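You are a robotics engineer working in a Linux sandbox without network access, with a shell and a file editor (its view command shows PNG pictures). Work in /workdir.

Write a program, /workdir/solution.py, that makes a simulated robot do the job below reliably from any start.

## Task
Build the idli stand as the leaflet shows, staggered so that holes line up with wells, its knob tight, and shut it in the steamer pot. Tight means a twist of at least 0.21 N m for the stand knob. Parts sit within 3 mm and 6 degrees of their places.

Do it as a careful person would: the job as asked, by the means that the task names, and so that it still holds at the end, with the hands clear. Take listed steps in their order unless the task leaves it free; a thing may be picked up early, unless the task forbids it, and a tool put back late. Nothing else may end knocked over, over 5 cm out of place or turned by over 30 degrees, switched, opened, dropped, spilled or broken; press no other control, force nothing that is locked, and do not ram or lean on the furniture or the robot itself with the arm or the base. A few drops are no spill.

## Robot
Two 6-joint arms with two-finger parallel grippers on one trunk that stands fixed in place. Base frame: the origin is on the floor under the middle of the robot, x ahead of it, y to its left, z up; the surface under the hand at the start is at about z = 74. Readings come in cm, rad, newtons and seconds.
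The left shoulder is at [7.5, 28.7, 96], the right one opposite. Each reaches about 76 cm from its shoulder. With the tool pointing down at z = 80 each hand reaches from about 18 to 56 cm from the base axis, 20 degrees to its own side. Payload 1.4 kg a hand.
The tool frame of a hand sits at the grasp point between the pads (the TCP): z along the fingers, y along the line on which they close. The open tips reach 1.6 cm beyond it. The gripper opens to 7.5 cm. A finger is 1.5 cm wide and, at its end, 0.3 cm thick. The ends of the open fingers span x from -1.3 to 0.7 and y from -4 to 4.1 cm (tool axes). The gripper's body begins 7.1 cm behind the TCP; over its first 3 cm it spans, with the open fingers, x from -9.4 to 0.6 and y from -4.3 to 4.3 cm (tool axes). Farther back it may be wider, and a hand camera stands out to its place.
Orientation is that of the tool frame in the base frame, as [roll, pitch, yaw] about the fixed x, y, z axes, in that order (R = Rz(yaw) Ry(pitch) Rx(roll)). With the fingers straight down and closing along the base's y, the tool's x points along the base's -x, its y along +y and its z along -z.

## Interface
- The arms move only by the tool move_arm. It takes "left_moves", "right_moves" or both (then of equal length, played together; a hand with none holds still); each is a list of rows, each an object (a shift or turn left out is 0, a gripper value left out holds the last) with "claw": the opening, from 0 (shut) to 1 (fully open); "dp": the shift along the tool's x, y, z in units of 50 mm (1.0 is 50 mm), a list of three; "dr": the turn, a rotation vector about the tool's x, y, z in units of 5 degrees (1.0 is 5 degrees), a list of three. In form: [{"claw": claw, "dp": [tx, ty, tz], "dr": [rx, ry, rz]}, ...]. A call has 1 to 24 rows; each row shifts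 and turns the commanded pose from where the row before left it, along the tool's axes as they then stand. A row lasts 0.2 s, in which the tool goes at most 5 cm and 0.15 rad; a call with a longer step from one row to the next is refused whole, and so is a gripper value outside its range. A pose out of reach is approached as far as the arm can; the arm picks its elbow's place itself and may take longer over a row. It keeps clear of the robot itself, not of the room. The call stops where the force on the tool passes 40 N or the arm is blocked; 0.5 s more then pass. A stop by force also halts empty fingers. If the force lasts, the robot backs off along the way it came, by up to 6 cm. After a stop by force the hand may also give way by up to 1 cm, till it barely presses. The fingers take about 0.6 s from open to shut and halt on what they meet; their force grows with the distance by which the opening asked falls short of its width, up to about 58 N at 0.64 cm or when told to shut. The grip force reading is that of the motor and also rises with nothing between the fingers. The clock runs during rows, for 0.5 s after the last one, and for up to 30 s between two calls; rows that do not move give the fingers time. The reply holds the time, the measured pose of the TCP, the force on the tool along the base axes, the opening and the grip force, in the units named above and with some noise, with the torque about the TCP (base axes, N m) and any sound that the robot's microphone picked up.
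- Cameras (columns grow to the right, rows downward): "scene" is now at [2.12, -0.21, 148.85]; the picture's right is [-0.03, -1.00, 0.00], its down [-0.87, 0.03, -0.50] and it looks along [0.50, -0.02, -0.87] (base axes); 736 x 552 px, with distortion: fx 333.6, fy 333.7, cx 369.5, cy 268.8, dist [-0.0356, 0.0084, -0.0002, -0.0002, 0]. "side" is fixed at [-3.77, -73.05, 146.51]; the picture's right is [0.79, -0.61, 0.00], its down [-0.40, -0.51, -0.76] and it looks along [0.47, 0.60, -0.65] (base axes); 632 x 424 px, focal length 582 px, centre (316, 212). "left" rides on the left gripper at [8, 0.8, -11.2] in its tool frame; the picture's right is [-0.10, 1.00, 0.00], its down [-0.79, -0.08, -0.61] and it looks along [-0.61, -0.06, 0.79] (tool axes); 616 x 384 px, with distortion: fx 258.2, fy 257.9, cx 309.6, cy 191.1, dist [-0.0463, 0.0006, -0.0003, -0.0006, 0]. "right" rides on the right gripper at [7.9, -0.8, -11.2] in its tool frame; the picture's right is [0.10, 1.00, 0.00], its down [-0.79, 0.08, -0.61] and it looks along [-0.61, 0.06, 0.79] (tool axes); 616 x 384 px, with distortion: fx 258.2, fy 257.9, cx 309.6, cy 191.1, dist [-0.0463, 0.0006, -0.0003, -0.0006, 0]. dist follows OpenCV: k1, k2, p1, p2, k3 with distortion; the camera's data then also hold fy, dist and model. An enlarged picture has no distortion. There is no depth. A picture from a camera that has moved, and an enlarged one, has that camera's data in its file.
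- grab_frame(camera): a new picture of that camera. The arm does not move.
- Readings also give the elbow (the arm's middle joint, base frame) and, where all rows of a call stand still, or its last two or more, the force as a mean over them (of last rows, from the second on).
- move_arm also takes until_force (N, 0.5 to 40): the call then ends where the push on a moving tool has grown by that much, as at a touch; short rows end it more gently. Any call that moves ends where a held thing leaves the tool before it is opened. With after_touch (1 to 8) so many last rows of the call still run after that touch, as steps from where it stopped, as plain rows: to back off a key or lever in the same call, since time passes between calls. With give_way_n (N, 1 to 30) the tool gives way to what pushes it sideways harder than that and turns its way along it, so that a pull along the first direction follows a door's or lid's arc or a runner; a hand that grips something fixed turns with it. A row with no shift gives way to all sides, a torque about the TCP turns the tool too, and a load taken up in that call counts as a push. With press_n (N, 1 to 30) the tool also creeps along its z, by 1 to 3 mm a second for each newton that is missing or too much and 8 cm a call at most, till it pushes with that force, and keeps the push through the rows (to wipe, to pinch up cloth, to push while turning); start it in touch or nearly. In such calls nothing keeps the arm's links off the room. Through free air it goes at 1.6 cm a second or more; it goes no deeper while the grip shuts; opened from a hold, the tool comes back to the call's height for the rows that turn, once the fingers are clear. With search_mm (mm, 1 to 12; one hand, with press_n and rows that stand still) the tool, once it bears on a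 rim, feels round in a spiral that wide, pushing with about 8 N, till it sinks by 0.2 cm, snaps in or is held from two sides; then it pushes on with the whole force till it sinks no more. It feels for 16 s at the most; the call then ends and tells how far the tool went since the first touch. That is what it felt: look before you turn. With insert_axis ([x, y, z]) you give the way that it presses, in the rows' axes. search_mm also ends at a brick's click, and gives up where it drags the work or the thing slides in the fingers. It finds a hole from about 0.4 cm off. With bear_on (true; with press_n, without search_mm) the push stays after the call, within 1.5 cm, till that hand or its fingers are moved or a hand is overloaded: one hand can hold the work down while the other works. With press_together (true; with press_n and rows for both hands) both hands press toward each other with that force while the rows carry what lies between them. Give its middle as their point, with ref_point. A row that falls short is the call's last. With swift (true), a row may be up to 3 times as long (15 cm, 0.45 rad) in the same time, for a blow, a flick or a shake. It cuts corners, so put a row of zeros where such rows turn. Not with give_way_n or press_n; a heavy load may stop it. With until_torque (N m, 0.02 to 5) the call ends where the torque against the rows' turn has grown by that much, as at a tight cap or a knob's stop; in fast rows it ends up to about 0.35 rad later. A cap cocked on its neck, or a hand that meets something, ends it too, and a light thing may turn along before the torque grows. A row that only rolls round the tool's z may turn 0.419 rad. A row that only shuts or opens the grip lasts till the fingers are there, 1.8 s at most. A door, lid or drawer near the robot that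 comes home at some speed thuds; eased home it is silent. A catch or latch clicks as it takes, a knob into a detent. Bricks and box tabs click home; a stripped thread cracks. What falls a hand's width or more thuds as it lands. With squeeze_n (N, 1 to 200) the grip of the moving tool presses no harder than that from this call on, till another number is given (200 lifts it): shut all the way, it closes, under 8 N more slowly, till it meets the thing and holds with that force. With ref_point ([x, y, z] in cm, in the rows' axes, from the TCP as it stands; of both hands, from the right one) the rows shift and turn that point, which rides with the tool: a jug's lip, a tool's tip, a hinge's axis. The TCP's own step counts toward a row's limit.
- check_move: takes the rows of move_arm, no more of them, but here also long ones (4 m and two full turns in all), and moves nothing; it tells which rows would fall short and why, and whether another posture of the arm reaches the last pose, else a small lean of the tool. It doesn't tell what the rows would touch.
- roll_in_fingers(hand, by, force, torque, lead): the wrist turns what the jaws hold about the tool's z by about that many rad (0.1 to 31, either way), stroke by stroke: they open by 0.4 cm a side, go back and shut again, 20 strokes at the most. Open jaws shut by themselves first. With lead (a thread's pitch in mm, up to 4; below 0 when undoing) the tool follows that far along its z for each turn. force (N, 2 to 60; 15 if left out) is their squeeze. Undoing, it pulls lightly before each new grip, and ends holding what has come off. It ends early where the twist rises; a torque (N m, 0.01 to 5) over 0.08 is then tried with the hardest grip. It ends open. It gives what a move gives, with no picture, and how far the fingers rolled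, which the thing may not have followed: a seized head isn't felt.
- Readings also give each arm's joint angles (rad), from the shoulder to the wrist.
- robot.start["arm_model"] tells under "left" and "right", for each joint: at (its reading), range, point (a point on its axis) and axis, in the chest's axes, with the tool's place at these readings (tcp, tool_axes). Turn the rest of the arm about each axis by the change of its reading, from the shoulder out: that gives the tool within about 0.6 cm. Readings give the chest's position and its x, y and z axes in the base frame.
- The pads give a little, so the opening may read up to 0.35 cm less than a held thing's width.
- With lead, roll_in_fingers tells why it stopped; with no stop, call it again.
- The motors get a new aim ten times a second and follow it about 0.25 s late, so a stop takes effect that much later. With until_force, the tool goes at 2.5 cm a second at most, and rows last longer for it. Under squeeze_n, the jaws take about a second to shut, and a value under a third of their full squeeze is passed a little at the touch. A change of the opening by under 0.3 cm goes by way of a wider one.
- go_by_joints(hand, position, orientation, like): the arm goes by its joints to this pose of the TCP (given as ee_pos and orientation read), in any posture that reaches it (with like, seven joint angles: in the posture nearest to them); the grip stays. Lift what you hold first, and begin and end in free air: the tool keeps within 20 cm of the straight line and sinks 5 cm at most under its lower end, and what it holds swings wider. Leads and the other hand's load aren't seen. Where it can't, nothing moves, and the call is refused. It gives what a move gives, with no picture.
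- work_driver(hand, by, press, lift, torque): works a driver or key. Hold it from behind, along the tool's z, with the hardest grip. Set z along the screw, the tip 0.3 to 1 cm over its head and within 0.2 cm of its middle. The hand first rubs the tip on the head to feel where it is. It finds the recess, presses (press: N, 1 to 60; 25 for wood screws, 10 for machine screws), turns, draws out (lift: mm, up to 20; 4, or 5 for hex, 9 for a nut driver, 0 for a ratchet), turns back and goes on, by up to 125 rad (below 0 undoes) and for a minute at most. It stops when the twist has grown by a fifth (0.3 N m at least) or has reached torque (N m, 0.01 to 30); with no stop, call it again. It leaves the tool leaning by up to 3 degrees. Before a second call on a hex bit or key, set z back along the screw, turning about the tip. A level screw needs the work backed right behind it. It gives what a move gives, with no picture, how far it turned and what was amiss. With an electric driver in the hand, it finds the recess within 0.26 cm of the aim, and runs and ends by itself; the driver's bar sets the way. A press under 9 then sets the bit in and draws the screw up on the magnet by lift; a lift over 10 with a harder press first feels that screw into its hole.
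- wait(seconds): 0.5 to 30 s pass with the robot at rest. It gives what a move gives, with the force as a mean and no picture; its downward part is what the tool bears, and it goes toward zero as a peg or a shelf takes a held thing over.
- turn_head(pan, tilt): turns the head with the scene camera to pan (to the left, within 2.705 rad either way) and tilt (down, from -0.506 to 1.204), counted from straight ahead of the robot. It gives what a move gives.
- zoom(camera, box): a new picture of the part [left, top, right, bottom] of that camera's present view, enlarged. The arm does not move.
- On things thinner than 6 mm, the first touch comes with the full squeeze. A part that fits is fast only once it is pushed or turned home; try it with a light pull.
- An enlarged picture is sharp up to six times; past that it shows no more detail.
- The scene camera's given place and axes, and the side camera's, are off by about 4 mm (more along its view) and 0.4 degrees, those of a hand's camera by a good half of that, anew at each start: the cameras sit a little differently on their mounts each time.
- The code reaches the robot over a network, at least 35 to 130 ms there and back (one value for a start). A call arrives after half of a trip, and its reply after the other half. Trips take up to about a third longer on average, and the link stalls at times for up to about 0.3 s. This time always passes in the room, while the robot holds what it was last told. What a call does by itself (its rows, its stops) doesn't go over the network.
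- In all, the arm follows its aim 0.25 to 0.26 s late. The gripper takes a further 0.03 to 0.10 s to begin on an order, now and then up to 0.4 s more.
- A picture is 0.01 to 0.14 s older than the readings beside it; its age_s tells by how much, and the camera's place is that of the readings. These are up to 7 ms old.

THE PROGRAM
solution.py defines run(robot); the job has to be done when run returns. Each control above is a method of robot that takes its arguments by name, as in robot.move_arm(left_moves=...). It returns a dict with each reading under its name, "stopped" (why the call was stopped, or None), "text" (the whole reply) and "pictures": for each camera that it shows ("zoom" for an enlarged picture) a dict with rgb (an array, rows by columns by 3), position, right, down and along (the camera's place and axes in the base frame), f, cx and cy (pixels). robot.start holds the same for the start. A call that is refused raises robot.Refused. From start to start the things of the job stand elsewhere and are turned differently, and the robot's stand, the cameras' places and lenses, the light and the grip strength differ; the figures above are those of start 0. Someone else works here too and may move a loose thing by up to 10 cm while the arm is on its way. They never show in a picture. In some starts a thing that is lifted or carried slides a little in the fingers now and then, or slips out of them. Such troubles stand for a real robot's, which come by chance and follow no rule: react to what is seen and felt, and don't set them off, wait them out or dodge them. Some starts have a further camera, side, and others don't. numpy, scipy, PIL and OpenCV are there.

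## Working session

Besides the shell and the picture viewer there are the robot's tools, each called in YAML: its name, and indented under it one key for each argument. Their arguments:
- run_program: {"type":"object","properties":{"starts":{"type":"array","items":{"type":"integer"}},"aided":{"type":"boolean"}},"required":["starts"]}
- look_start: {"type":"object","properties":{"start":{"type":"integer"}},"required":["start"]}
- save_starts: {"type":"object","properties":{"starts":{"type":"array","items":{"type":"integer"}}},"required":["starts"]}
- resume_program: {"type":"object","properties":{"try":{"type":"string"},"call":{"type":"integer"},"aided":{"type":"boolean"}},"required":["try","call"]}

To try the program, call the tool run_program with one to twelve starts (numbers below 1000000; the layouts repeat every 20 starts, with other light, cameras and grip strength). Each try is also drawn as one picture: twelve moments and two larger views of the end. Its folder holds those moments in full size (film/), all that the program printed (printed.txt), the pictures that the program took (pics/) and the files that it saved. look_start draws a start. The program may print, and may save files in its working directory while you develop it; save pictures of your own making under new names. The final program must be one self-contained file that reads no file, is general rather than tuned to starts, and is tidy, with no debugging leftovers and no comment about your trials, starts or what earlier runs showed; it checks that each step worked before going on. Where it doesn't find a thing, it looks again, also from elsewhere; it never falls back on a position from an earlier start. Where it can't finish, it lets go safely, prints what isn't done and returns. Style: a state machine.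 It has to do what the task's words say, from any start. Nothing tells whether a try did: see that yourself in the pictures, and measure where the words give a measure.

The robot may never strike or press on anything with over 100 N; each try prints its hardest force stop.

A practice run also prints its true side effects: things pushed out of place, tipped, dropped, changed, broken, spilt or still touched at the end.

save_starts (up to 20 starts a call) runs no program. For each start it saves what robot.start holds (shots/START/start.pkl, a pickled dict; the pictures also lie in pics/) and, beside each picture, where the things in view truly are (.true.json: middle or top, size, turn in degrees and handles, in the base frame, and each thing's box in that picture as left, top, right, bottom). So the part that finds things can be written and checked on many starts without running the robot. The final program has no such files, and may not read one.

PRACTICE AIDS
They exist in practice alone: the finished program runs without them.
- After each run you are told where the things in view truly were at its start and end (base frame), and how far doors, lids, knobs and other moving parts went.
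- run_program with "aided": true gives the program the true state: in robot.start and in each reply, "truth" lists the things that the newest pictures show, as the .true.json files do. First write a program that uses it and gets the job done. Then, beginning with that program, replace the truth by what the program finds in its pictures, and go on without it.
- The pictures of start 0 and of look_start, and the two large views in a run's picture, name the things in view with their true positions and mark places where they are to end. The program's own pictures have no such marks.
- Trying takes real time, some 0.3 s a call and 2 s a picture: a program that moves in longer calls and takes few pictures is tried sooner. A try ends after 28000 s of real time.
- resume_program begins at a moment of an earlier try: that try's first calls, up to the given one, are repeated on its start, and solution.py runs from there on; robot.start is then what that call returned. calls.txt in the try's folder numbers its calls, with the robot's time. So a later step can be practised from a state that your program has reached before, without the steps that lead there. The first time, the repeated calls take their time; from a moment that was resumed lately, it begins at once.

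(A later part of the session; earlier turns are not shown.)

```bash
cd /workdir && sed -n 1,340p src/g_job.py
```

```text
# ---------------------------------------------------------------- the job

PRESS = 24.0  # N on the knob, so that the stand's foot holds on the table
FREE_TWIST, TIGHT_TWIST, MOST_TWIST = 0.22, 0.37, 0.47  # N m as read, of which the joints' friction takes about 0.11
MOST_SETBACKS, MOST_PICKS = 7, 40
AIMS = np.array([[-0.06, 0, 0], [-0.35, 0, 0], [0.25, 0, 0], [-0.1, 0.25, 0], [-0.1, -0.25, 0]])  # beside the rod
NEAR_RIM = {STAND: Outline(0.08, [(5.41, 0.33, 0, 0, 70), (5.51, 0, 0, 0, 70)]),
            PLATE: Outline(0.08, [(7.554, 0.1, 0.09, 0, 60)]),
            POT: Outline(0.1, [(8.895, 15.44, 0.174, 0, 60), (8.895, 15.44, -0.174, 0, 60)])}


class Job:
    """The state machine. Each state is a method that does one step and returns the next state.

    begin -> calibrate -> look -> decide -> pick -> a delivery -> look ...
    The deliveries are thread, restagger, draw_near, put_in_pot, cover and set_aside. With the knob on
    the rod, decide leads to reach_knob -> screw ... -> tighten; with nothing to take, to search; with
    the pot shut, to finish.
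    A Trouble in any state leads to recover, and from there to look or to give_up.
    """

    def __init__(self, robot):
        self.robot, self.head = robot, Head(robot)
        self.arms = [Arm(robot, side) for side in ("left", "right")]
        self.uncalibrated = list(self.arms)
        self.scene = self.back = None
        self.plan = self.delivery = self.taken = self.stagger = self.stroke = None
        self.tight = self.potted = self.lid_moved = self.searched = False
        self.setbacks = self.picks = self.drawings = self.pressings = self.centrings = 0
        self.turns, self.lead = 0.0, np.array([0.12, 0.0, 0.0])
        self.dice = np.random.default_rng(0)

    # Getting ready.

    def begin(self):
        """Clears the head's view, levels its camera and finds how far back the work surface is free."""
        for arm in self.arms:
            self.park(arm)
        self.robot.turn_head(pan=-0.05 + (0, 0.2, -0.2)[self.setbacks % 3], tilt=1.05)
        self.head, self.uncalibrated = Head(self.robot), list(self.arms)
        self.head.look()
        scene = Scene(self.head)
        if len(scene.plates) < 3 or not scene.stand or not scene.pot:
            raise Trouble("the plates, the stand and the pot are not all to be seen")
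        self.head.correct(scene.levelling())
        self.back = max([plate.p[0] + 9 for plate in scene.plates] + [scene.pot.p[0] + 12])
        self.scene = Scene(self.head, self.back)
        return self.calibrate

    def calibrate(self):
        """Finds an arm's errors from where its camera sees the plates' holes in several postures."""
        arm, sightings = self.uncalibrated[0], []
        marks = np.vstack([plate.pose.apply(HOLES) for plate in self.scene.plates])
        for pose, middle in calibration_views(arm, self.scene):
            self.travel(arm, pose)
            view = arm.look(middle, 12)
            pivot = Pose(view.pose.p)
            moved, used = fit_spots(view, view.dark_spots(middle), pivot, pivot.local(marks),
                                    deviations(2, 2, 0.1, 0.1), 0.22 * view.focal[0], np.arange(-4, 5) * 2.5 * DEG)
            if used.sum() >= 18:
                sightings.append((arm.reading, pivot @ moved.inverse() @ view.pose))
                arm.calibrate(sightings)
        self.park(arm)
        if len(sightings) < 4 or (arm.calibrate(sightings) < 4).sum() < 4:
            raise Trouble(f"the {arm.side} hand's camera doesn't agree with the head's")
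        self.uncalibrated.remove(arm)
        return self.calibrate if self.uncalibrated else self.look

    # Finding out what is next.

    def look(self):
        for arm in self.arms:
            self.park(arm)
        before, self.scene = self.scene, Scene(self.head, self.back)
        # The table's first picture is kept, since a load hides some of it and the stack is mirrored in it.
        self.scene.overviews = before.overviews[:1] + self.scene.overviews
        return self.decide

    def decide(self):
        scene = self.scene
        if self.carrier:
            return self.delivery if self.setbacks < 3 else self.set_aside
        if scene.covered and self.potted and scene.lid.pose.lean < 1.2 * DEG:
            return self.finish
        if scene.top_knob and not self.tight:
            far = min(flat(scene.stand.p - arm.base) for arm in self.arms) > 47.5 and self.drawings < 2
            return self.pick if far and self.prepare(*self.drawing()) else self.reach_knob
        if scene.lacks_small_parts and not self.tight and not self.searched:
            return self.pick if scene.lid and not self.lid_moved and self.prepare(*self.clearing(scene.lid)) else self.search
        return self.pick if any(self.prepare(*errand) for errand in self.errands()) else self.search

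    def prepare(self, things, goal, delivery):
        self.plan, self.delivery = self.choose_grasp(things, goal), delivery
        return bool(self.plan)

    def errands(self):
        """What to take next, where to and how; after that, what would make way for it."""
        scene = self.scene
        if scene.covered:
            yield ([scene.lid], self.lid_goal(), self.cover) if self.potted else self.clearing(scene.lid)
        elif not scene.stand or not scene.pot:
            return
        elif self.tight and scene.top_plate:
            off_centre = flat(scene.stand.p - scene.pot.p)
            self.potted = off_centre < (0.18 if self.centrings < 3 else 0.3 if self.centrings < 5 else 1.2)
            if not self.potted:
                yield [scene.built_stand], self.pot_goal(), self.put_in_pot
                if scene.top_knob and not scene.potted and self.drawings < 4:
                    yield self.drawing()
            elif scene.lid:
                yield [scene.lid], self.lid_goal(), self.cover
                yield self.clearing(scene.lid)
        elif self.stagger_error() > 3 * DEG:
            yield [scene.top_plate], self.stagger_goal(), self.restagger
        elif scene.top_spacer:
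            self.stagger = None
            for part in scene.small_parts:
                if self.shaded(part, scene.tiers + 1):
                    yield self.clearing(part)
            yield scene.plates, self.rod_goal(PLATE), self.thread
            if scene.plates:
                yield self.clearing(scene.stand)
        else:
            self.stagger = None
            kind = SPACER if scene.tiers < TIERS else KNOB
            parts = [part for part in scene.small_parts if part.kind is kind and not (
                scene.lid and flat(part.p - scene.lid.p) < LID.radius + kind.radius + 0.3)]
            yield [part for part in parts if self.shaded(part, TIERS)], self.rod_goal(kind), self.thread
            yield parts, self.rod_goal(kind), self.thread
            for part in parts:
                yield self.clearing(part)
            if any(flat(part.p - scene.stand.p) < 14 for part in parts):
                yield self.clearing(scene.stand)
            if scene.lid and not self.lid_moved:
                yield self.clearing(scene.lid)

    def clearing(self, thing):
        return [thing], self.aside_goal(thing), self.set_aside

    def drawing(self):
        return [self.scene.top_knob], self.near_goal(), self.draw_near

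    def stagger_error(self):
        """How far the plate last put on is turned from its place; 0 where the stand has been moved since."""
        if not self.stagger:
            return 0.0
        top = self.scene.top_plate
        if not top or np.linalg.norm(top.p - self.stagger.p) > 1.5:
            return 0.0
        return abs(wrap(top.pose.yaw - self.stagger.yaw, PLATE_PERIOD))

    def shaded(self, part, tiers):
        """Whether a small part would be out of sight or hard to take with so many plates on the stand."""
        if flat(part.p - self.scene.stand.p) > 24:
            return False
        room = self.scene.room([part], [Thing(PLATE, Pose(self.scene.stand.p + plate_height(tiers) * UP))])
        return any(room.hides(point, self.scene.eye) for point in part.p + ring(1.2, 1.0, 4)) or not any(
            cost < 3 for cost, _, _ in grasps(part, self.arms, room))

    def search(self):
        """Looks over the table with the hands' cameras for what the head doesn't see."""
        scene, known, self.searched = self.scene, len(self.scene.things), True
        for arm in self.arms[::-1]:
            for pose in lookouts(arm, scene.room()):
                self.travel(arm, pose)
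                ahead = np.r_[(pose.p + 10 * (pose.R[:, 2] - pose.R[:, 0]))[:2], TABLE]
                scene.gather(arm, [(ahead, 100)] + [(ahead + side * pose.R[:, 1], 13) for side in (-13, 13)])
                if len(scene.things) > known:
                    self.park(arm)
                    return self.decide
            self.park(arm)
        self.setbacks += 2
        raise Trouble("the next part can't be found or reached")

    # Where things go.

    def rim_marks(self, thing):
        return thing.pose.apply(NEAR_RIM[thing.kind].seen_from(thing.pose.local(self.scene.eye))[0][::4])

    def rod_goal(self, kind):
        scene = self.scene
        if not scene.stand:
            return Goal(scene.room(), [], 0)
        room, rod_top = scene.room([scene.stand]), scene.stand.p[2] + ROD_TOP
        seat = scene.stand.p + (COLLAR_TOP + scene.tiers * TIER) * UP
        if kind is SPACER:
            return Goal(room, [seat], rod_top + 2.2 - seat[2], rod_top=rod_top)
        if kind is KNOB:
            return Goal(room, [seat + THREAD_LENGTH * UP], rod_top + 1.6 - seat[2], twist=-60 * DEG)
        crowded = any(flat(thing.p - seat) < PLATE_RADIUS + thing.kind.radius + 0.5
                      for thing in scene.things if thing not in scene.stack + scene.small_parts)
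        seat = seat + SPACER_HEIGHT * UP
        over = np.r_[seat[:2], rod_top + WELL_DEPTH + 2.2]
        yaws = scene.top_plate and scene.top_plate.pose.yaw + STAGGER + PLATE_PERIOD * np.arange(3)
        marks = np.vstack([over + ring(5.5, 0, 16), self.rim_marks(scene.top_plate or scene.stand)])
        return Goal(room, [] if crowded else [seat], over[2] - seat[2], yaws, rod_top, marks=marks, eye=scene.eye)

    def stagger_goal(self):
        top = self.scene.top_plate
        yaw = top.pose.yaw + wrap(self.stagger.yaw - top.pose.yaw, PLATE_PERIOD)
        return Goal(self.scene.room(self.scene.stack), [top.p], 0.5, [yaw])

    def near_goal(self):
        """Places to which the stand can slide, handy for the arm that serves the pot."""
        scene = self.scene
        others = [thing for thing in scene.things if thing not in scene.stack]
        arm = min(self.arms, key=lambda arm: flat((scene.pot or scene.stand).p - arm.base))
        spots = scene.handy_spots(scene.built_stand, others, [arm], sliding=True)
        return Goal(scene.room(scene.stack), [np.r_[spot[:2], scene.top_knob.p[2]] for spot in spots], HOVER)

    def pot_goal(self):
        pot = self.scene.pot
        if not pot:
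            return Goal(self.scene.room(), [], 0)
        point, rise = pot.p + (POT_FLOOR + KNOB_SEAT) * UP, POT_RIM - POT_FLOOR + 2.2
        marks = np.vstack([point + ring(5.5, z - HUB_HEIGHT) for z in (0, rise)] + [self.rim_marks(pot)])
        return Goal(self.scene.room(self.scene.stack), [point], rise, marks=marks, eye=self.scene.eye)

    def lid_goal(self):
        pot = self.scene.pot
        if not pot:
            return Goal(self.scene.room(), [], 0)
        point, rise = pot.p + LID_SEAT * UP, 6.0
        marks = np.vstack([point + ring(9.0, rise, 16), self.rim_marks(pot)])
        return Goal(self.scene.room([self.scene.lid] + self.scene.stack), [point], rise, marks=marks, eye=self.scene.eye)

    def aside_goal(self, thing, or_back=False):
        """Bare places on the table, the handiest first; a plate only goes back to where it lay."""
        scene, kind = self.scene, thing.kind
        own = scene.stack if kind in (STAND, BUILT_STAND) else [thing]
        others = [other for other in scene.things if other not in own]
        spots = [] if kind is PLATE else scene.handy_spots(thing, others, self.arms)
        vacant = all(flat(other.p - thing.p) > other.kind.radius + kind.radius - 1.5 for other in others)
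        if or_back and (vacant or self.setbacks > MOST_SETBACKS):
            spots.append(thing.p)
        return Goal(scene.room(own), spots, HOVER)

    # Taking things.

    def choose_grasp(self, things, goal):
        """The thing, arm, grasp and way there that suit both the taking and the goal best, or None."""
        scene, options, placings = self.scene, [], {}
        for thing in things if goal.points else []:
            own = scene.stack if thing.kind is BUILT_STAND or thing in scene.stack else [thing]
            rod_top = scene.stand.p[2] + ROD_TOP if thing is scene.top_plate else 0.0
            options += [(cost + self.dice.uniform(0, self.setbacks), thing, arm, grasp)
                        for cost, arm, grasp in grasps(thing, self.arms, scene.room(own), rod_top)]
        ranked = []
        for cost, thing, arm, grasp in sorted(options, key=lambda option: option[0]):
            load = Thing(thing.kind, grasp.inverse() @ thing.pose)
            key = (arm, round(load.pose.R[0, 2], 2)) if goal.yaws is None else len(ranked)
            if key not in placings:
                placings[key] = goal.best(arm, load)[0]
            ranked.append((cost + placings[key], thing, arm, grasp, load))
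        for cost, thing, arm, grasp, load in sorted(ranked, key=lambda option: option[0])[:20]:
            if cost < np.inf:
                hover, over = grasp.shifted(HOVER * UP), goal.best(arm, load)[1]
                path = scene.room().route(arm, arm.goal, hover, hand_balls(thing.kind.opening))
                onward = flat(over.p - thing.p) < 1.5 or self.haul(arm, load, thing, hover, over @ load.pose.inverse())
                if path and onward and arm.allows(path + [grasp]):
                    return thing, arm, grasp, path
        return None

    def pick(self):
        thing, arm, grasp, path = self.plan
        kind = thing.kind
        self.picks += 1
        arm.trim = np.zeros(6)
        arm.follow(path, kind.opening)
        arm.settle(0.3, 1)
        seen = self.sight(arm, thing)
        grasp = grasp.shifted(seen.apply(kind.grip * UP) - thing.pose.apply(kind.grip * UP))
        arm.way_out = grasp.p[2] + HOVER
        if thing is self.scene.top_plate:
            arm.way_out = max(arm.way_out, self.scene.stand.p[2] + ROD_TOP + 2)
        arm.sink(grasp, (1.0, 0))
        arm.settle(0.15, 2)
        self.close_on(arm, kind, kind.squeeze)
        arm.load, self.taken = Thing(kind, arm.pose.inverse() @ seen), Thing(kind, seen)
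        arm.bear(kind.weight + (kind is STAND) * self.scene.tiers * PLATE.weight)
        if kind is LID and self.delivery == self.set_aside:
            self.lid_moved = True
            return self.look
        return self.delivery

    def sight(self, arm, thing):
        """Where a hand's camera sees a thing that should be close before it."""
        kind = thing.kind
        view = arm.look(thing.pose.apply(kind.grip * UP), 9 if kind is PLATE else 3.3)
        sigma = deviations(0.5, 0.3, 0.01, 0.1) if kind is PLATE else deviations(0.3, 0.2, 0.002)
        pose, share = kind.handle.fit(view, thing.pose, sigma, 1.2)
        if share < 0.4:
            raise Trouble(f"the {kind.name} is not where it was")
        return pose

    def close_on(self, arm, kind, squeeze):
        arm.grip(0, squeeze_n=squeeze)
        if not max(kind.width - 0.5, 0.15) < arm.opening < kind.width + 0.2:
            raise Trouble(f"the fingers have not closed on the {kind.name}")

    @property
    def carrier(self):
        return next((arm for arm in self.arms if arm.load), None)

    # Getting about.

    def withdraw(self, arm):
        """Lifts the hand clear, and its load out of the pot; an empty one leans as much more as its reach needs."""
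        rise, pot = (arm.way_out or 0.0) - arm.goal.p[2], self.scene and self.scene.pot
        if arm.load and pot and flat(arm.load_pose.p - pot.p) < POT.radius:
            rise = max(rise, pot.p[2] + POT_RIM + 2 - arm.load_pose.apply(arm.load.kind.hull)[:, 2].min())
        if rise > 0.2:
            raised = arm.goal.shifted(rise * UP)
            ends = (raised @ Pose(np.zeros(3), rot_y(-lean * DEG)) for lean in (0, 8, 16, 24))
            arm.slide(next((end for end in ends if arm.load or arm.margin(end) > 0.08), raised), 6 if arm.load else 12)
            if not arm.load and arm.lag[2] > 1.8:
                raise Trouble(f"something hangs on the {arm.side} hand")
        arm.way_out = None

    def haul(self, arm, load, taken, start, end):
        """A way for an arm with a load, which is no longer where it was taken, or None."""
        gone = [thing for thing in self.scene.things if thing.kind is not POT and flat(thing.p - taken.p) < 1]
        return self.scene.room(gone).route(arm, start, end, hand_balls(load.kind.width),
                                           load.pose.apply(load.kind.hull), 13)

    def route(self, arm, end, opening):
        if arm.load:
            return self.haul(arm, arm.load, self.taken, arm.goal, end)
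        room = self.scene.room() if self.scene else Room([], 75.0)
        return room.route(arm, arm.goal, end, hand_balls(opening or arm.opening))

    def travel(self, arm, *ends, opening=None):
        """Goes to the first of some poses to which there is a way."""
        self.withdraw(arm)
        path = next(filter(None, (self.route(arm, end, opening) for end in ends if arm.margin(end) > 0.05)), None)
        if not path:
            raise Trouble(f"there is no way for the {arm.side} arm")
        arm.trim = np.zeros(6)
        arm.follow(path, opening)
```

```bash
cd /workdir && sed -n 341,700p src/g_job.py
```

```text
    def park(self, arm):
        """Takes an arm out of the head's view; a load stays upright and over the table."""
        if arm.parked:
            return
        side = np.sign(arm.base[1])
        if arm.load:
            tilt = stance(arm, arm.goal)[4]
            height = max(97, TABLE + 12 - (arm.load.pose.apply(arm.load.kind.hull) @ arm.goal.R[2]).min())
            self.travel(arm, *[pose_at(arm, reach, side * 40 * DEG, height, 0, tilt) for reach in (29, 34, 40, 46, 52)])
        else:
            self.travel(arm, Pose([20, side * 52, 100], hand_axes(side * 50 * DEG, 20 * DEG)))
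        if arm.adrift and not arm.load:
            arm.realign()
        arm.parked = True

    def carry(self, arm, goal):
        """Brings the load over its goal; returns the pose in which it is to be let go, or None."""
        _, over, end = goal.best(arm, arm.load)
        if end and flat(arm.load_pose.p - end.p) > 1.5:
            self.travel(arm, arm.tip_for(over))
            arm.settle(0.3, 2)
        if end:
            arm.way_out = arm.tip_for(over).p[2]
        return end

    def bring(self, arm, pose, within=0.07, speed=6.0):
        arm.slide(arm.tip_for(pose), speed)
        arm.settle(within)

    def let_go(self, arm, opening):
        with contextlib.suppress(Trouble):
            arm.bear(0.0)
        arm.release(opening)
        self.withdraw(arm)

    # Watching a load.

    def track(self, arm, view):
        """Learns from a picture how the load sits in the fingers; tells whether it was seen."""
        kind = arm.load.kind
        outline = {LID: LID.outline, BUILT_STAND: PLATE.outline}.get(kind, kind.handle)
        offset = Pose(-HUB_HEIGHT * UP * (kind is BUILT_STAND))

        def fit(sigma):
            pose, share = outline.fit(view, arm.load_pose @ offset, sigma, 1.1)
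            return pose @ offset.inverse(), share

        firm = fit(deviations(0.25, 0.15, 0.01 if kind is BUILT_STAND else 0.004, 0.1))
        slid = fit(deviations(0.5, 0.5, 0.15, 0.1))
        pose, share = slid if slid[1] > firm[1] + 0.13 else firm
        if share > 0.3:
            arm.load.pose = arm.pose.inverse() @ pose
        return share > 0.3

    def confirm(self, arm, view, thing):
        """Makes sure by its near rim, as far as the arm leaves it in sight, that a thing has not been moved."""
        in_sight = share_in_sight(arm, arm.pose, hand_balls(arm.opening), self.rim_marks(thing), self.scene.eye)
        pose, share = NEAR_RIM[thing.kind].fit(view, thing.pose, deviations(0.2, 0.01, 0.002), 0.4)
        if in_sight > 0.3 and (share < 0.5 * in_sight or flat(pose.p - thing.p) > 0.4):
            raise Trouble(f"the {'pot' if thing.kind is POT else 'stand'} is not where it was")

    def find_rod(self, arm):
        """The rod's tip, as the camera sees it that also watches the load over it.

        A hand's camera tells its distance poorly, so that is averaged with where the head saw the stand.
        """
        scene, kind = self.scene, arm.load.kind
        known = scene.stand.p + ROD_TOP * UP
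        if kind is PLATE:
            below = scene.top_plate or scene.stand
            view = self.head.look((arm.load_pose.p + below.p) / 2, 13)
            self.confirm(arm, view, below)
            self.track(arm, view)
            return known
        view = arm.look(known - 1.1 * UP, 2.4)
        stand, share = (ROD_IN_HUB if kind is KNOB else ROD).fit(view, scene.stand.pose, deviations(0.5, 0.5, 0.002), 1.0)
        if share < (0.3 if kind is KNOB else 0.4):
            raise Trouble("the stand is not where it was")
        if not self.track(arm, arm.look(arm.load_pose.apply(kind.grip * UP), kind.grip + 1.2)):
            raise Trouble(f"the {kind.name} sits badly in the fingers")
        tip = stand.apply(ROD_TOP * UP)
        sight = (tip - view.pose.p) / np.linalg.norm(tip - view.pose.p)
        return tip + sight * ((known - tip) @ sight) / 2

    def steer(self, arm, pose, within):
        """Brings the load to a pose over the pot, by what the head sees of both."""
        pot = self.scene.pot
        for _ in range(4):
            view = self.head.look((arm.load_pose.p + pot.p + POT_RIM * UP) / 2, 11 + 0.25 * (pose.p[2] - pot.p[2] - 14))
            if pose.p[2] > pot.p[2] + POT_RIM + 2:
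                self.confirm(arm, view, pot)
            self.track(arm, view)
            foot = arm.load.kind.hull[:, 2].min() * UP
            if max(flat(arm.load_pose.apply(point) - pose.apply(point)) for point in (foot, 0 * UP)) < within:
                return
            self.bring(arm, pose, 0.6 * within, 4)

    # The deliveries.

    def thread(self):
        """Lowers a spacer, a plate or the knob onto the rod; where it catches on the tip, it tries beside."""
        arm = self.carrier
        kind, goal = arm.load.kind, self.rod_goal(arm.load.kind)
        end = self.carry(arm, goal)
        if not end:
            return self.set_aside
        self.stagger = Pose(goal.points[0], end.R) if kind is PLATE and self.scene.tiers else None
        ahead = rot_z(bearing(arm.goal.R[:, 1]) - np.pi / 2)
        for offset in AIMS:
            at_tip = Pose(self.find_rod(arm) + ahead @ offset, end.R)
            if self.slip_on(arm, at_tip):
                break
            arm.slide(arm.goal.shifted((arm.way_out - arm.goal.p[2]) * UP), 6)
        else:
            raise Trouble(f"the {kind.name} doesn't go onto the rod")
        if kind is KNOB:
            arm.bear(-3.0)
            arm.load, self.turns = None, 0.0
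            arm.turn_about(at_tip.p, goal.twist)
        else:
            depth = self.scene.stand.p[2] + ROD_TOP - (goal.best(arm, arm.load)[2] or end).p[2]
            arm.slide(arm.tip_for(at_tip.shifted((0.1 - depth) * UP)), 5)
            if arm.lag[2] < -1.2 or flat(arm.lag) > 0.8:
                raise Trouble(f"the {kind.name} sticks on the rod")
        self.let_go(arm, kind.opening)
        self.setbacks = 0
        return self.look

    def slip_on(self, arm, at_tip):
        """Lowers the load over the rod's tip in steps too short to slide it off; tells whether it went freely."""
        def went(depth):
            offset = arm.load_pose.p - at_tip.p
            return offset[2] < 0.4 - depth and flat(offset) < 0.6

        arm.sink(arm.tip_for(at_tip), (1.2, 0.55, -0.8))
        if went(0.8) and arm.load.kind is not KNOB:
            arm.slide(arm.goal.shifted(-0.7 * UP), 4)
            return went(1.3)
        return went(0.8)

    def restagger(self):
        arm = self.carrier
        error = wrap(self.stagger.yaw - arm.load_pose.yaw, PLATE_PERIOD)
        axis, arm.load = arm.load_pose.p, None
        arm.turn_about(axis, error, 4 * DEG)
        self.let_go(arm, PLATE.opening)
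        return self.look

    def draw_near(self):
        """Slides the stand over the table by its knob, with a light push that keeps a loose knob on the rod."""
        arm = self.carrier
        end, knob = self.near_goal().best(arm, arm.load)[2], arm.load_pose
        self.drawings += 1
        tip, arm.load = arm.tip_for(Pose(np.r_[(end or knob).p[:2], knob.p[2]], (end or knob).R)), None
        arm.bear(-2.0)
        arm.slide(tip, 3)
        self.let_go(arm, KNOB.opening)
        return self.look

    def put_in_pot(self):
        """Lowers the stand into the pot; the soft arm shifts as it lets go, so it aims off by the last miss."""
        arm = self.carrier
        end = self.carry(arm, self.pot_goal())
        if not end:
            return self.set_aside
        if arm.load_pose.p[2] > end.p[2] + POT_RIM:
            self.steer(arm, Pose(np.r_[end.p[:2], arm.load_pose.p[2]], end.R), 0.3)
            for height in (12, 6):
                self.bring(arm, end.shifted(height * UP), 0.2)
        else:
            end = Pose(end.p, rot_z(arm.load_pose.yaw))
        end = end.shifted(self.lead + 0.5 * UP)
        self.bring(arm, end, 0.1, 4)
        self.steer(arm, end, 0.08)
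        arm.slide(arm.goal.shifted(-0.5 * UP), 1.5)
        self.centrings += 1
        arm.way_out = arm.goal.p[2] + HOVER + 1
        self.let_go(arm, BUILT_STAND.opening)
        self.setbacks = 0
        following = self.look()
        if self.scene.potted:
            self.lead[:2] += 0.8 * np.clip(self.scene.pot.p - self.scene.stand.p, -0.4, 0.4)[:2]
        return following

    def cover(self):
        """Sets the lid on the pot and works it in under a light push."""
        arm = self.carrier
        end = self.carry(arm, self.lid_goal())
        if not end:
            return self.set_aside
        if arm.load_pose.p[2] < end.p[2] + 3:
            end = Pose(end.p, rot_z(arm.load_pose.yaw))
        self.bring(arm, end.shifted(4.5 * UP), 0.15)
        self.steer(arm, end.shifted(4.5 * UP), 0.3)
        self.bring(arm, end.shifted(1.5 * UP), 0.08, 4)
        self.steer(arm, end.shifted(1.5 * UP), 0.08)
        arm.slide(arm.goal.shifted(-1.5 * UP), 2)
        arm.bear(-1.5)
        middle = arm.goal
        turns = np.linspace(0, 2, 22)
        arm.follow([middle.shifted(0.55 * np.sin(np.pi * turn / 2) * heading(2 * np.pi * turn)) for turn in turns])
        self.let_go(arm, LID.opening)
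        self.setbacks = 0
        return self.look

    def set_aside(self):
        arm = self.carrier
        end = self.carry(arm, self.aside_goal(self.taken, or_back=True))
        if not end:
            raise Trouble(f"there is no place for the {arm.load.kind.name}")
        self.bring(arm, end.shifted(0.7 * UP), 0.15)
        arm.slide(arm.goal.shifted(-0.8 * UP), 2)
        self.let_go(arm, arm.load.kind.opening)
        return self.look

    # The knob.

    def reach_knob(self):
        """Chooses a stroke, brings the open hand down round the knob and grips it."""
        stroke = self.stroke = Stroke.best(self.arms, self.scene)
        if not stroke:
            raise Trouble("no hand can turn the knob")
        arm = stroke.arm
        self.travel(arm, stroke.grasp(0.5).shifted(HOVER * UP), opening=stroke.OPENING)
        arm.settle(0.3, 1)
        seen = self.sight(arm, stroke.plate)
        stroke.plate.pose = Pose(seen.p, rot_z(seen.yaw))
        arm.way_out = arm.goal.p[2]
        arm.slide(stroke.grasp(0.5), 5)
        self.take_knob()
        return self.screw

    def take_knob(self):
        """Swings the open hand back round the knob and grips; tells how far the top plate has turned since."""
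        stroke = self.stroke
        arm, plate = stroke.arm, stroke.plate
        back = wrap(bearing(stroke.grasp().R[:, 1]) - bearing(arm.goal.R[:, 1]) - 2.5) + 2.5
        arm.turn_about(plate.p, back)
        seen = self.sight(arm, plate)
        if flat(seen.p - plate.p) > 1.1:
            raise Trouble("the stand is not where it was")
        turned, plate.pose = wrap(seen.yaw - plate.pose.yaw, PLATE_PERIOD), Pose(plate.p, rot_z(seen.yaw))
        arm.goal = stroke.grasp()
        arm.settle(0.25, 2)
        self.close_on(arm, KNOB, KNOB.squeeze)
        return abs(turned)

    def screw(self):
        """Turns the knob down by one stroke; once it is seated, the stand turns with it."""
        stroke = self.stroke
        arm = stroke.arm
        arm.weight = -3.0
        arm.turn_about(stroke.plate.p, -stroke.angle, until_torque=0.5)
        blocked = arm.stopped
        self.turns += stroke.angle / (2 * np.pi)
        arm.release(stroke.OPENING)
        return self.tighten if self.take_knob() > 20 * DEG or blocked or self.turns > 7.5 else self.screw

    def tighten(self):
        """Presses the stand onto the table, so that it can't turn along, and twists the knob tight."""
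        stroke = self.stroke
        arm, enough = stroke.arm, TIGHT_TWIST - 0.02 * min(self.pressings, 2)
        self.close_on(arm, KNOB, BUILT_STAND.squeeze)
        arm.bear(-min(PRESS + 3 * self.pressings, arm.most_press(arm.goal), 30))
        twists = np.zeros(0)
        for _ in range(int(min(stroke.angle, 100 * DEG) / (8 * DEG))):
            arm.turn_about(stroke.plate.p, -8 * DEG, 4 * DEG)
            twists = np.append(twists, arm.torque[2])
            if twists[-1] > MOST_TWIST or (twists > enough).sum() > 2 or flat(arm.lag) > 1.5:
                break
        self.tight = twists[-1] > MOST_TWIST or (twists > enough).sum() > 1
        arm.bear(0.0)
        arm.release(stroke.OPENING)
        if self.tight:
            self.withdraw(arm)
            self.setbacks = 0
            return self.look
        self.setbacks += 1
        if self.setbacks > MOST_SETBACKS:
            raise Trouble("the knob doesn't get tight")
        self.take_knob()
        if twists.max() < FREE_TWIST:
            self.turns = min(self.turns, 6.0)
            return self.screw
        self.pressings += 1
        return self.tighten

    # Endings.

    def recover(self, trouble):
        """Frees the hands from where they are, keeping hold of a load, and looks again."""
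        print(f"Looking again: {trouble}.")
        self.setbacks += 1
        for arm in self.arms:
            if not arm.load and not arm.parked:
                with contextlib.suppress(Trouble, self.robot.Refused):
                    self.let_go(arm, np.clip(arm.opening + 1.5, KNOB.opening, FULL_OPENING))
        if self.setbacks > MOST_SETBACKS:
            return self.give_up
        return self.begin if self.uncalibrated else self.look

    def give_up(self):
        with contextlib.suppress(Trouble, self.robot.Refused):
            if self.carrier:
                self.set_aside()
        for arm in self.arms:
            with contextlib.suppress(Trouble, self.robot.Refused):
                self.park(arm)
        steps = [("stacking the spacers and plates", self.tight or self.scene and self.scene.tiers == TIERS),
                 ("tightening the knob", self.tight), ("setting the stand in the pot", self.potted),
                 ("shutting the pot", False), ("putting down what a hand holds", not self.carrier)]
        print("Not done: " + ", ".join(step for step, done in steps if not done) + ".")

    def finish(self):
        print("The stand is built, its knob is tight and it is shut in the pot.")


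def run(robot):
    job = Job(robot)
    state = job.begin
    while state:
        try:
            state = job.give_up() if job.picks > MOST_PICKS else state()
        except (Trouble, robot.Refused) as trouble:
            state = job.recover(trouble)
```

```bash
cd /workdir && cat tools/spy.py tools/runlib.py tools/ed.py tools/build.sh v/lim.py v/exp_drop.py
```

```text
# ======================= dev logging
import builtins, pickle
np.set_printoptions(precision=2, suppress=True, linewidth=220)
_log = open('log.txt', 'w'); _T0 = time.time(); FITS = []; STATES = {}
LIMIT = globals().get('LIMIT', 1500)
def log(*a): builtins.print(*a, file=_log, flush=True)
class Halt(BaseException): pass
class Spy:
    def __init__(s, robot, n=0):
        s.r = robot; s.start = robot.start; s.Refused = robot.Refused; s.n = n; s.t = robot.start['time']; s.truth = robot.start.get('truth') or []; s.pic = 0
    def __getattr__(s, name):
        def call(**kw):
            s.n += 1
            try: r = getattr(s.r, name)(**kw)
            except s.Refused as e: log('  REFUSED', s.n, name, e); raise
            s.t = r.get('time') or s.t
            if r.get('pictures'): s.pic = s.n
            if r.get('pictures') and 'truth' in r: s.truth = r['truth']
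            extra = [l for l in r['text'].split('\n') if l and not l.startswith(('left_', 'right_', 'left joints', 'right joints', 'chest', 'head', 'time', 'stops so far'))]
            if name not in ('zoom', 'grab_frame') and (r.get('stopped') or extra) and 'every row is in reach' not in r['text']: log('  !', s.n, name, r.get('stopped'), extra)
            if s.t > LIMIT: raise Halt
            return r
        return call
TN = {'spacer': 'spacer sleeve', 'plate': 'idli plate', 'knob': 'stand knob', 'lid': 'steamer lid', 'pot': 'steamer pot', 'stand': 'idli stand', 'built stand': 'stand knob'}
def err(kind, pose):
    T = [t for t in SPY.truth if t['name'] == TN.get(kind.name)]
    if not T: return ''
    f = lambda t: np.r_[t['centre'][:2], t['foot_top_z'][1] - (HUB_HEIGHT if kind is PLATE else kind.body[-1][1])]
    t = min(T, key=lambda t: np.linalg.norm(f(t) - pose.p))
    return 'ERR %s%s tilt %s' % (pose.p - f(t), ' yaw %.0f' % (wrap(pose.yaw - (t['yaw'] + 30) * DEG, PLATE_PERIOD) / DEG) if kind is PLATE else '', t.get('tilt'))
def ps(pose): return '%s yaw %.0f lean %.1f' % (pose.p, pose.yaw / DEG, pose.lean / DEG)
def st(arm, pose=None): return stance(arm, pose or arm.goal) * [1, 1 / DEG, 1, 1 / DEG, 1 / DEG]
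def wrapm(cls, name, before=None, after=None):
    f = getattr(cls, name)
    def g(*a, **k):
        if before: before(*a, **k)
        r = f(*a, **k)
        if after: after(r, *a, **k)
        return r
    g.__name__ = name; setattr(cls, name, g)
VERBOSE = [False]
def keep(tag, view, guess, sigma, reach, r):
    FITS.append(dict(tag=tag, call=getattr(view, 'call', 0), vp=view.pose.p, vR=view.pose.R, gp=guess.p, gR=guess.R, sigma=sigma, reach=reach, p=r[0].p, R=r[0].R, share=r[1]))
    if VERBOSE[0]: log('      fit', tag, 'pic', getattr(view, 'call', 0), 'moved', r[0].p - guess.p, 'lean %.1f yaw %.0f' % (r[0].lean / DEG, r[0].yaw / DEG), 'share %.2f' % r[1])
wrapm(View, '__init__', after=lambda r, v, *a: setattr(v, 'call', SPY.pic))
ONAME = {id(ROD): 'ROD', id(ROD_IN_HUB): 'ROD_IN_HUB', id(THREADED_SPACER): 'THREADED_SPACER', id(BARE_SEAT): 'BARE_SEAT'}
for _k in 'SPACER PLATE KNOB LID POT STAND'.split():
    ONAME.setdefault(id(globals()[_k].outline), _k + '.outline'); ONAME.setdefault(id(globals()[_k].handle), _k + '.handle')
    if globals()[_k] in NEAR_RIM: ONAME[id(NEAR_RIM[globals()[_k]])] = 'NEAR_RIM[%s]' % _k
wrapm(Outline, 'fit', after=lambda r, o, *a: keep(ONAME.get(id(o), '?'), *a, r))
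def save_state(job):
    pp = lambda p: p and (p.p, p.R)
    STATES[SPY.n] = dict(level=pp(job.head.level), lens=pp(job.head.lens.pose), back=job.back, stagger=pp(job.stagger),
        flags={k: v for k, v in vars(job).items() if isinstance(v, (bool, int, float, np.bool_)) and k != 'back'}, taken=job.taken and (job.taken.kind.name, pp(job.taken.pose)), delivery=job.delivery and job.delivery.__name__,
        arms=[dict(error=a.error, aim=pp(a.aim), goal=pp(a.goal), trim=a.trim, weight=a.weight, parked=a.parked, reading=pp(a.reading), opening=a.opening, load=a.load and (a.load.kind.name, pp(a.load.pose))) for a in job.arms])
def enter(name):
    def f(job, *a):
        VERBOSE[0] = name not in ('look', 'begin', 'search')
        log('== %s call %d t %.0f real %.0f cpu %.0f' % (name, SPY.n, SPY.t, time.time() - _T0, time.process_time()), *a)
        if name == 'pick': log('   ', job.plan[0].kind.name, job.plan[0].p, job.plan[1].side, st(job.plan[1], job.plan[2]), '->', job.delivery.__name__)
    return f
for _n in 'begin calibrate look search pick thread restagger draw_near put_in_pot cover set_aside reach_knob screw tighten recover give_up finish'.split(): wrapm(Job, _n, before=enter(_n))
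def scene_start(sc, *a):
    if JOB[0] and not JOB[0].uncalibrated: save_state(JOB[0]); log('    state at call', SPY.n)
def scene_log(r, sc, *a):
    log('    scene tiers', sc.tiers, 'top_spacer', sc.top_spacer, 'covered', sc.covered, 'plates', len(sc.plates), 'spacers', len(sc.spacers), 'knob', bool(sc.knob))
    seen = []
    for t in [t for t in (sc.stand, sc.top_plate, sc.top_knob, sc.pot, sc.lid, sc.knob) if t] + sc.spacers + sc.plates:
        key = (t.kind.name, *np.round(t.p * 2))
        if not any(k[0] == key[0] and np.abs(np.subtract(k[1:], key[1:])).max() <= 1 for k in LAST) or t is sc.top_plate: log('      ', t.kind.name, ps(t.pose))
        seen.append(key)
    LAST[:] = seen
LAST = []; JOB = [None]
wrapm(Scene, '__init__', before=scene_start); wrapm(Scene, 'gather', after=scene_log)
wrapm(Job, 'sight', after=lambda r, j, arm, t: log('    sight', t.kind.name, r.p, 'off', r.p - t.p, err(t.kind, r)))
wrapm(Job, 'track', after=lambda r, j, arm, v: log('    track', r, ps(arm.load_pose), err(arm.load.kind, arm.load_pose)))
wrapm(Job, 'find_rod', after=lambda r, j, arm: log('    rod', r, 'off', r - j.scene.stand.p - ROD_TOP * UP, st(arm), err(STAND, Pose(r - ROD_TOP * UP))))
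wrapm(Job, 'slip_on', after=lambda r, j, arm, at: log('    slip_on', r, arm.load_pose.p - at.p))
wrapm(Arm, 'take_readings', after=lambda r, a, reply: setattr(a, 'force', np.array(reply[a.side + '_force'])))
wrapm(Arm, 'bear', after=lambda r, a, w: log('    bear %.1f' % w, SPY.n, lagtxt(a)))
wrapm(Arm, 'release', after=lambda r, a, w: log('    release', SPY.n, 'opening %.2f' % a.opening, lagtxt(a)))
lagtxt = lambda a: '%s lag %s F %s T %s' % (a.pose.p, a.lag / [1, 1, 1, DEG, DEG, DEG], a.force, a.torque)
wrapm(Arm, 'settle', after=lambda r, a, *k: log('    settle', SPY.n, lagtxt(a), 'trim', a.trim[:3]))
wrapm(Arm, 'slide', after=lambda r, a, *k, **kw: log('    slide', SPY.n, lagtxt(a)))
wrapm(Arm, 'turn_about', after=lambda r, a, p, ang, *k, **kw: log('    turn %.0f' % (ang / DEG), SPY.n, lagtxt(a)))
wrapm(Arm, 'grip', after=lambda r, a, *k, **kw: log('    grip', SPY.n, 'opening %.2f' % a.opening, lagtxt(a)))
wrapm(Arm, 'calibrate', after=lambda r, a, s: log('    cal', a.side, r, a.error / np.r_[[DEG] * 6, [1] * 6, [DEG] * 7] if len(s) > 5 else ''))
def resume(job, s):
    P = lambda t: t and Pose(*t); K = {k.name: k for k in (SPACER, PLATE, KNOB, LID, STAND, BUILT_STAND)}
    job.head.level, job.head.lens.pose, job.back, job.stagger = P(s['level']), P(s['lens']), s['back'], P(s['stagger'])
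    vars(job).update(s['flags']); job.uncalibrated = []; job.delivery = s['delivery'] and getattr(job, s['delivery']); job.taken = s['taken'] and Thing(K[s['taken'][0]], P(s['taken'][1]))
    for a, d in zip(job.arms, s['arms']):
        vars(a).update(d); a.aim, a.goal, a.reading = P(d['aim']), P(d['goal']), P(d['reading']); a.load = d['load'] and Thing(K[d['load'][0]], P(d['load'][1]))
    Job.begin = lambda self: self.look
    job.scene = type('Before', (), dict(overviews=[]))
def made(r, job, robot):
    JOB[0] = job
    if 'RESUME' in globals(): resume(job, RESUME)
wrapm(Job, '__init__', after=made)
_run = run
def run(robot):
    global SPY
    SPY = Spy(robot, globals().get('CALL', 0))
    if 'RESUME' in globals(): SPY.start = START
    try: _run(SPY)
    except Halt: builtins.print('dev halt')
    except Exception:
        import traceback; log(traceback.format_exc()); builtins.print('CRASH', traceback.format_exc()[-400:])
    finally:
        log('END call %d t %.0f real %.0f cpu %.0f' % (SPY.n, SPY.t, time.time() - _T0, time.process_time()))
        s0 = dict(SPY.start, pictures={k: dict(p, rgb=np.zeros_like(p['rgb'])) for k, p in SPY.start['pictures'].items()})
        import zlib
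        open('dev.pkl', 'wb').write(zlib.compress(pickle.dumps(dict(fits=FITS, states=STATES, start=s0))))
exec(open('/workdir/tools/data.py').read())
import zlib,os
class Run:
    def __init__(s,name):
        s.d=f'/workdir/runs/{name}'; s.dev=pickle.loads(zlib.decompress(open(s.d+'/dev.pkl','rb').read())); s.fits=s.dev['fits']
        calls=[l.split() for l in open(s.d+'/calls.txt')]; pc=[int(c[0]) for c in calls if c[3] in('zoom','grab_frame')]
        files=sorted([f for f in os.listdir(s.d+'/pics') if f.endswith('.png') and not f.startswith('000')],key=lambda f:int(f.split('_')[0]))
        s.n=(len(pc),len(files)); s.files=dict(zip(pc[-len(files):] if s.dev['states'] and 'resumed' in name else pc,files))
    def view(s,f):
        p=s.d+'/pics/'+s.files[f['call']]; j=json.load(open(p[:-3]+'json')); j['rgb']=cv2.imread(p)[...,::-1]
        return View(j,Pose(f['vp'],f['vR']))
    def at(s,call,tag=''): return [f for f in s.fits if f['call']==call and tag in f['tag']]
def fpose(f): return Pose(f['p'],f['R'])
def gpose(f): return Pose(f['gp'],f['gR'])
def show(run,call,k=1):
    F=run.at(call); v=run.view(F[0]); im=np.ascontiguousarray(np.clip(v.rgb,0,255).astype(np.uint8)); im=cv2.resize(im,None,fx=k,fy=k,interpolation=cv2.INTER_CUBIC); seen=set()
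    for f in F:
        if f['tag'] in seen: continue
        seen.add(f['tag'])
        px=v.project(fpose(f).apply(HOLES)) if f['tag']=='holes' else eval(f['tag']).in_picture(v,fpose(f))[1]
        for x,y in px: cv2.circle(im,(int(round((x+.5)*k*8-4)),int(round((y+.5)*k*8-4))),12,(0,255,0) if len(seen)==1 else (255,0,0),-1,cv2.LINE_AA,3)
    return im[::-1,::-1] if v.pose.R[2,1]>0 else im
class ReplayHead:
    """serves the recorded head pictures of the survey that began at a call"""
    def __init__(s,run,call):
        st=run.dev['states'][call]; s.level=Pose(*st['level']); s.pics=[]; c=call+1
        while c in run.files and c<call+30:
            p=run.d+'/pics/'+run.files[c]; j=json.load(open(p[:-3]+'json')); j['rgb']=cv2.imread(p)[...,::-1]; s.pics.append(View(j,s.level@picture_pose(j))); c+=1
        s.lens=View(run.dev['start']['pictures']['scene'],Pose(*st['lens'])); s.k=0; s.asked=0
    def look(s,point=None,radius=None):
        s.k+=1; s.asked+=1
        if s.k<=4: return s.pics[s.k-1]
        ok=[v for v in s.pics if v.pose.p[2]>140 and v.inside(v.project(point),.8*min(radius*v.scale(point),270))]
        return max(ok,key=lambda v:v.focal[0]) if ok else s.pics[0]
class Stub:
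    def __init__(s,start): s.start=start
def replay(run,call):
    st=run.dev['states'][call]; job=Job(Stub(run.dev['start'])); P=lambda t:t and Pose(*t); K={k.name:k for k in (SPACER,PLATE,KNOB,LID,STAND,BUILT_STAND)}
    job.head=ReplayHead(run,call); job.back,job.stagger=st['back'],P(st['stagger']); vars(job).update(st['flags']); job.uncalibrated=[]
    job.delivery=st['delivery'] and getattr(job,st['delivery'],None); job.taken=st['taken'] and Thing(K[st['taken'][0]],P(st['taken'][1]))
    for a,d in zip(job.arms,st['arms']):
        vars(a).update(d); a.aim,a.goal,a.reading=P(d['aim']),P(d['goal']),P(d['reading']); a.load=d['load'] and Thing(K[d['load'][0]],P(d['load'][1])); a.allows=lambda poses:True
    job.scene=Scene(job.head,job.back); job.scene.overviews=ReplayHead(run,min(run.dev["states"])).pics[:1]+job.scene.overviews; return job
def sub(f,a,b,n=1):
    f='/workdir/'+f; s=open(f).read(); assert s.count(a)>=1,(f,a); assert n==0 or s.count(a)==1,('many',f,a); open(f,'w').write(s.replace(a,b))
def between(f,a,b,new):
    f='/workdir/'+f; s=open(f).read(); i=s.index(a); j=s.index(b,i); open(f,'w').write(s[:i]+new+s[j:])
A,B,C,D,E,F,G=['src/'+n+'.py' for n in 'a_core b_vision c_things d_arm e_plan f_scene g_job'.split()]
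#!/bin/bash
cd /workdir; cat src/*.py "$@" > solution.py; python3 -m py_compile solution.py && rm -rf __pycache__
LIMIT=1100

# practice experiment: let parts go on their way and see where they end
SCRIPT = [(SPACER, 1), (SPACER, 0), (PLATE, 1), (PLATE, 0), (SPACER, 1), (KNOB, 1), (PLATE, 1), (SPACER, 1), (LID, 1)]
_decide = Job.decide
def dropper(self):
    arm = self.carrier; kind = arm.load.kind
    goal = self.lid_goal() if kind is LID else self.rod_goal(kind)
    over = goal.best(arm, arm.load)[1]
    self.withdraw(arm)
    path = self.route(arm, arm.tip_for(over), None)
    k = min(int(RNG.uniform(0.25, 1.15) * len(path)), len(path))
    arm.follow(path[:max(k - 2, 1)])
    log('    DROP', kind.name, 'row', k, 'of', len(path), arm.load_pose.p, 'stand', self.scene.stand.p)
    arm.load, arm.weight = None, 0.0
    arm.follow(path[max(k - 2, 1):k] + [path[k - 1]] * 6, kind.opening)
    arm.way_out = arm.goal.p[2] + 3
    return self.look
Job.dropper = dropper
def decide(self):
    global RNG
    sc = self.scene
    if 'RNG' not in globals(): RNG = np.random.default_rng(int(abs(self.arms[0].error[3]) * 1e7))
    self.head.look()
    log('    TRUTH', SPY.n, [(t['name'], t['centre'], t['yaw'], t['tilt']) for t in SPY.truth if t['name'] in TN.values() and t['name'] != 'steamer pot'])
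    if self.carrier or sc.lacks_small_parts and len(SCRIPT) == 9 and not self.lid_moved: return _decide(self)
    while SCRIPT and sc.stand:
        kind, drop = SCRIPT.pop(0)
        things = {SPACER: sc.spacers, PLATE: sc.plates, KNOB: [sc.knob] if sc.knob else [], LID: [sc.lid] if sc.lid else []}[kind]
        if self.prepare(things, self.lid_goal() if kind is LID else self.rod_goal(kind), self.dropper if drop else self.thread): return self.pick
    raise Halt
Job.decide = decide
```

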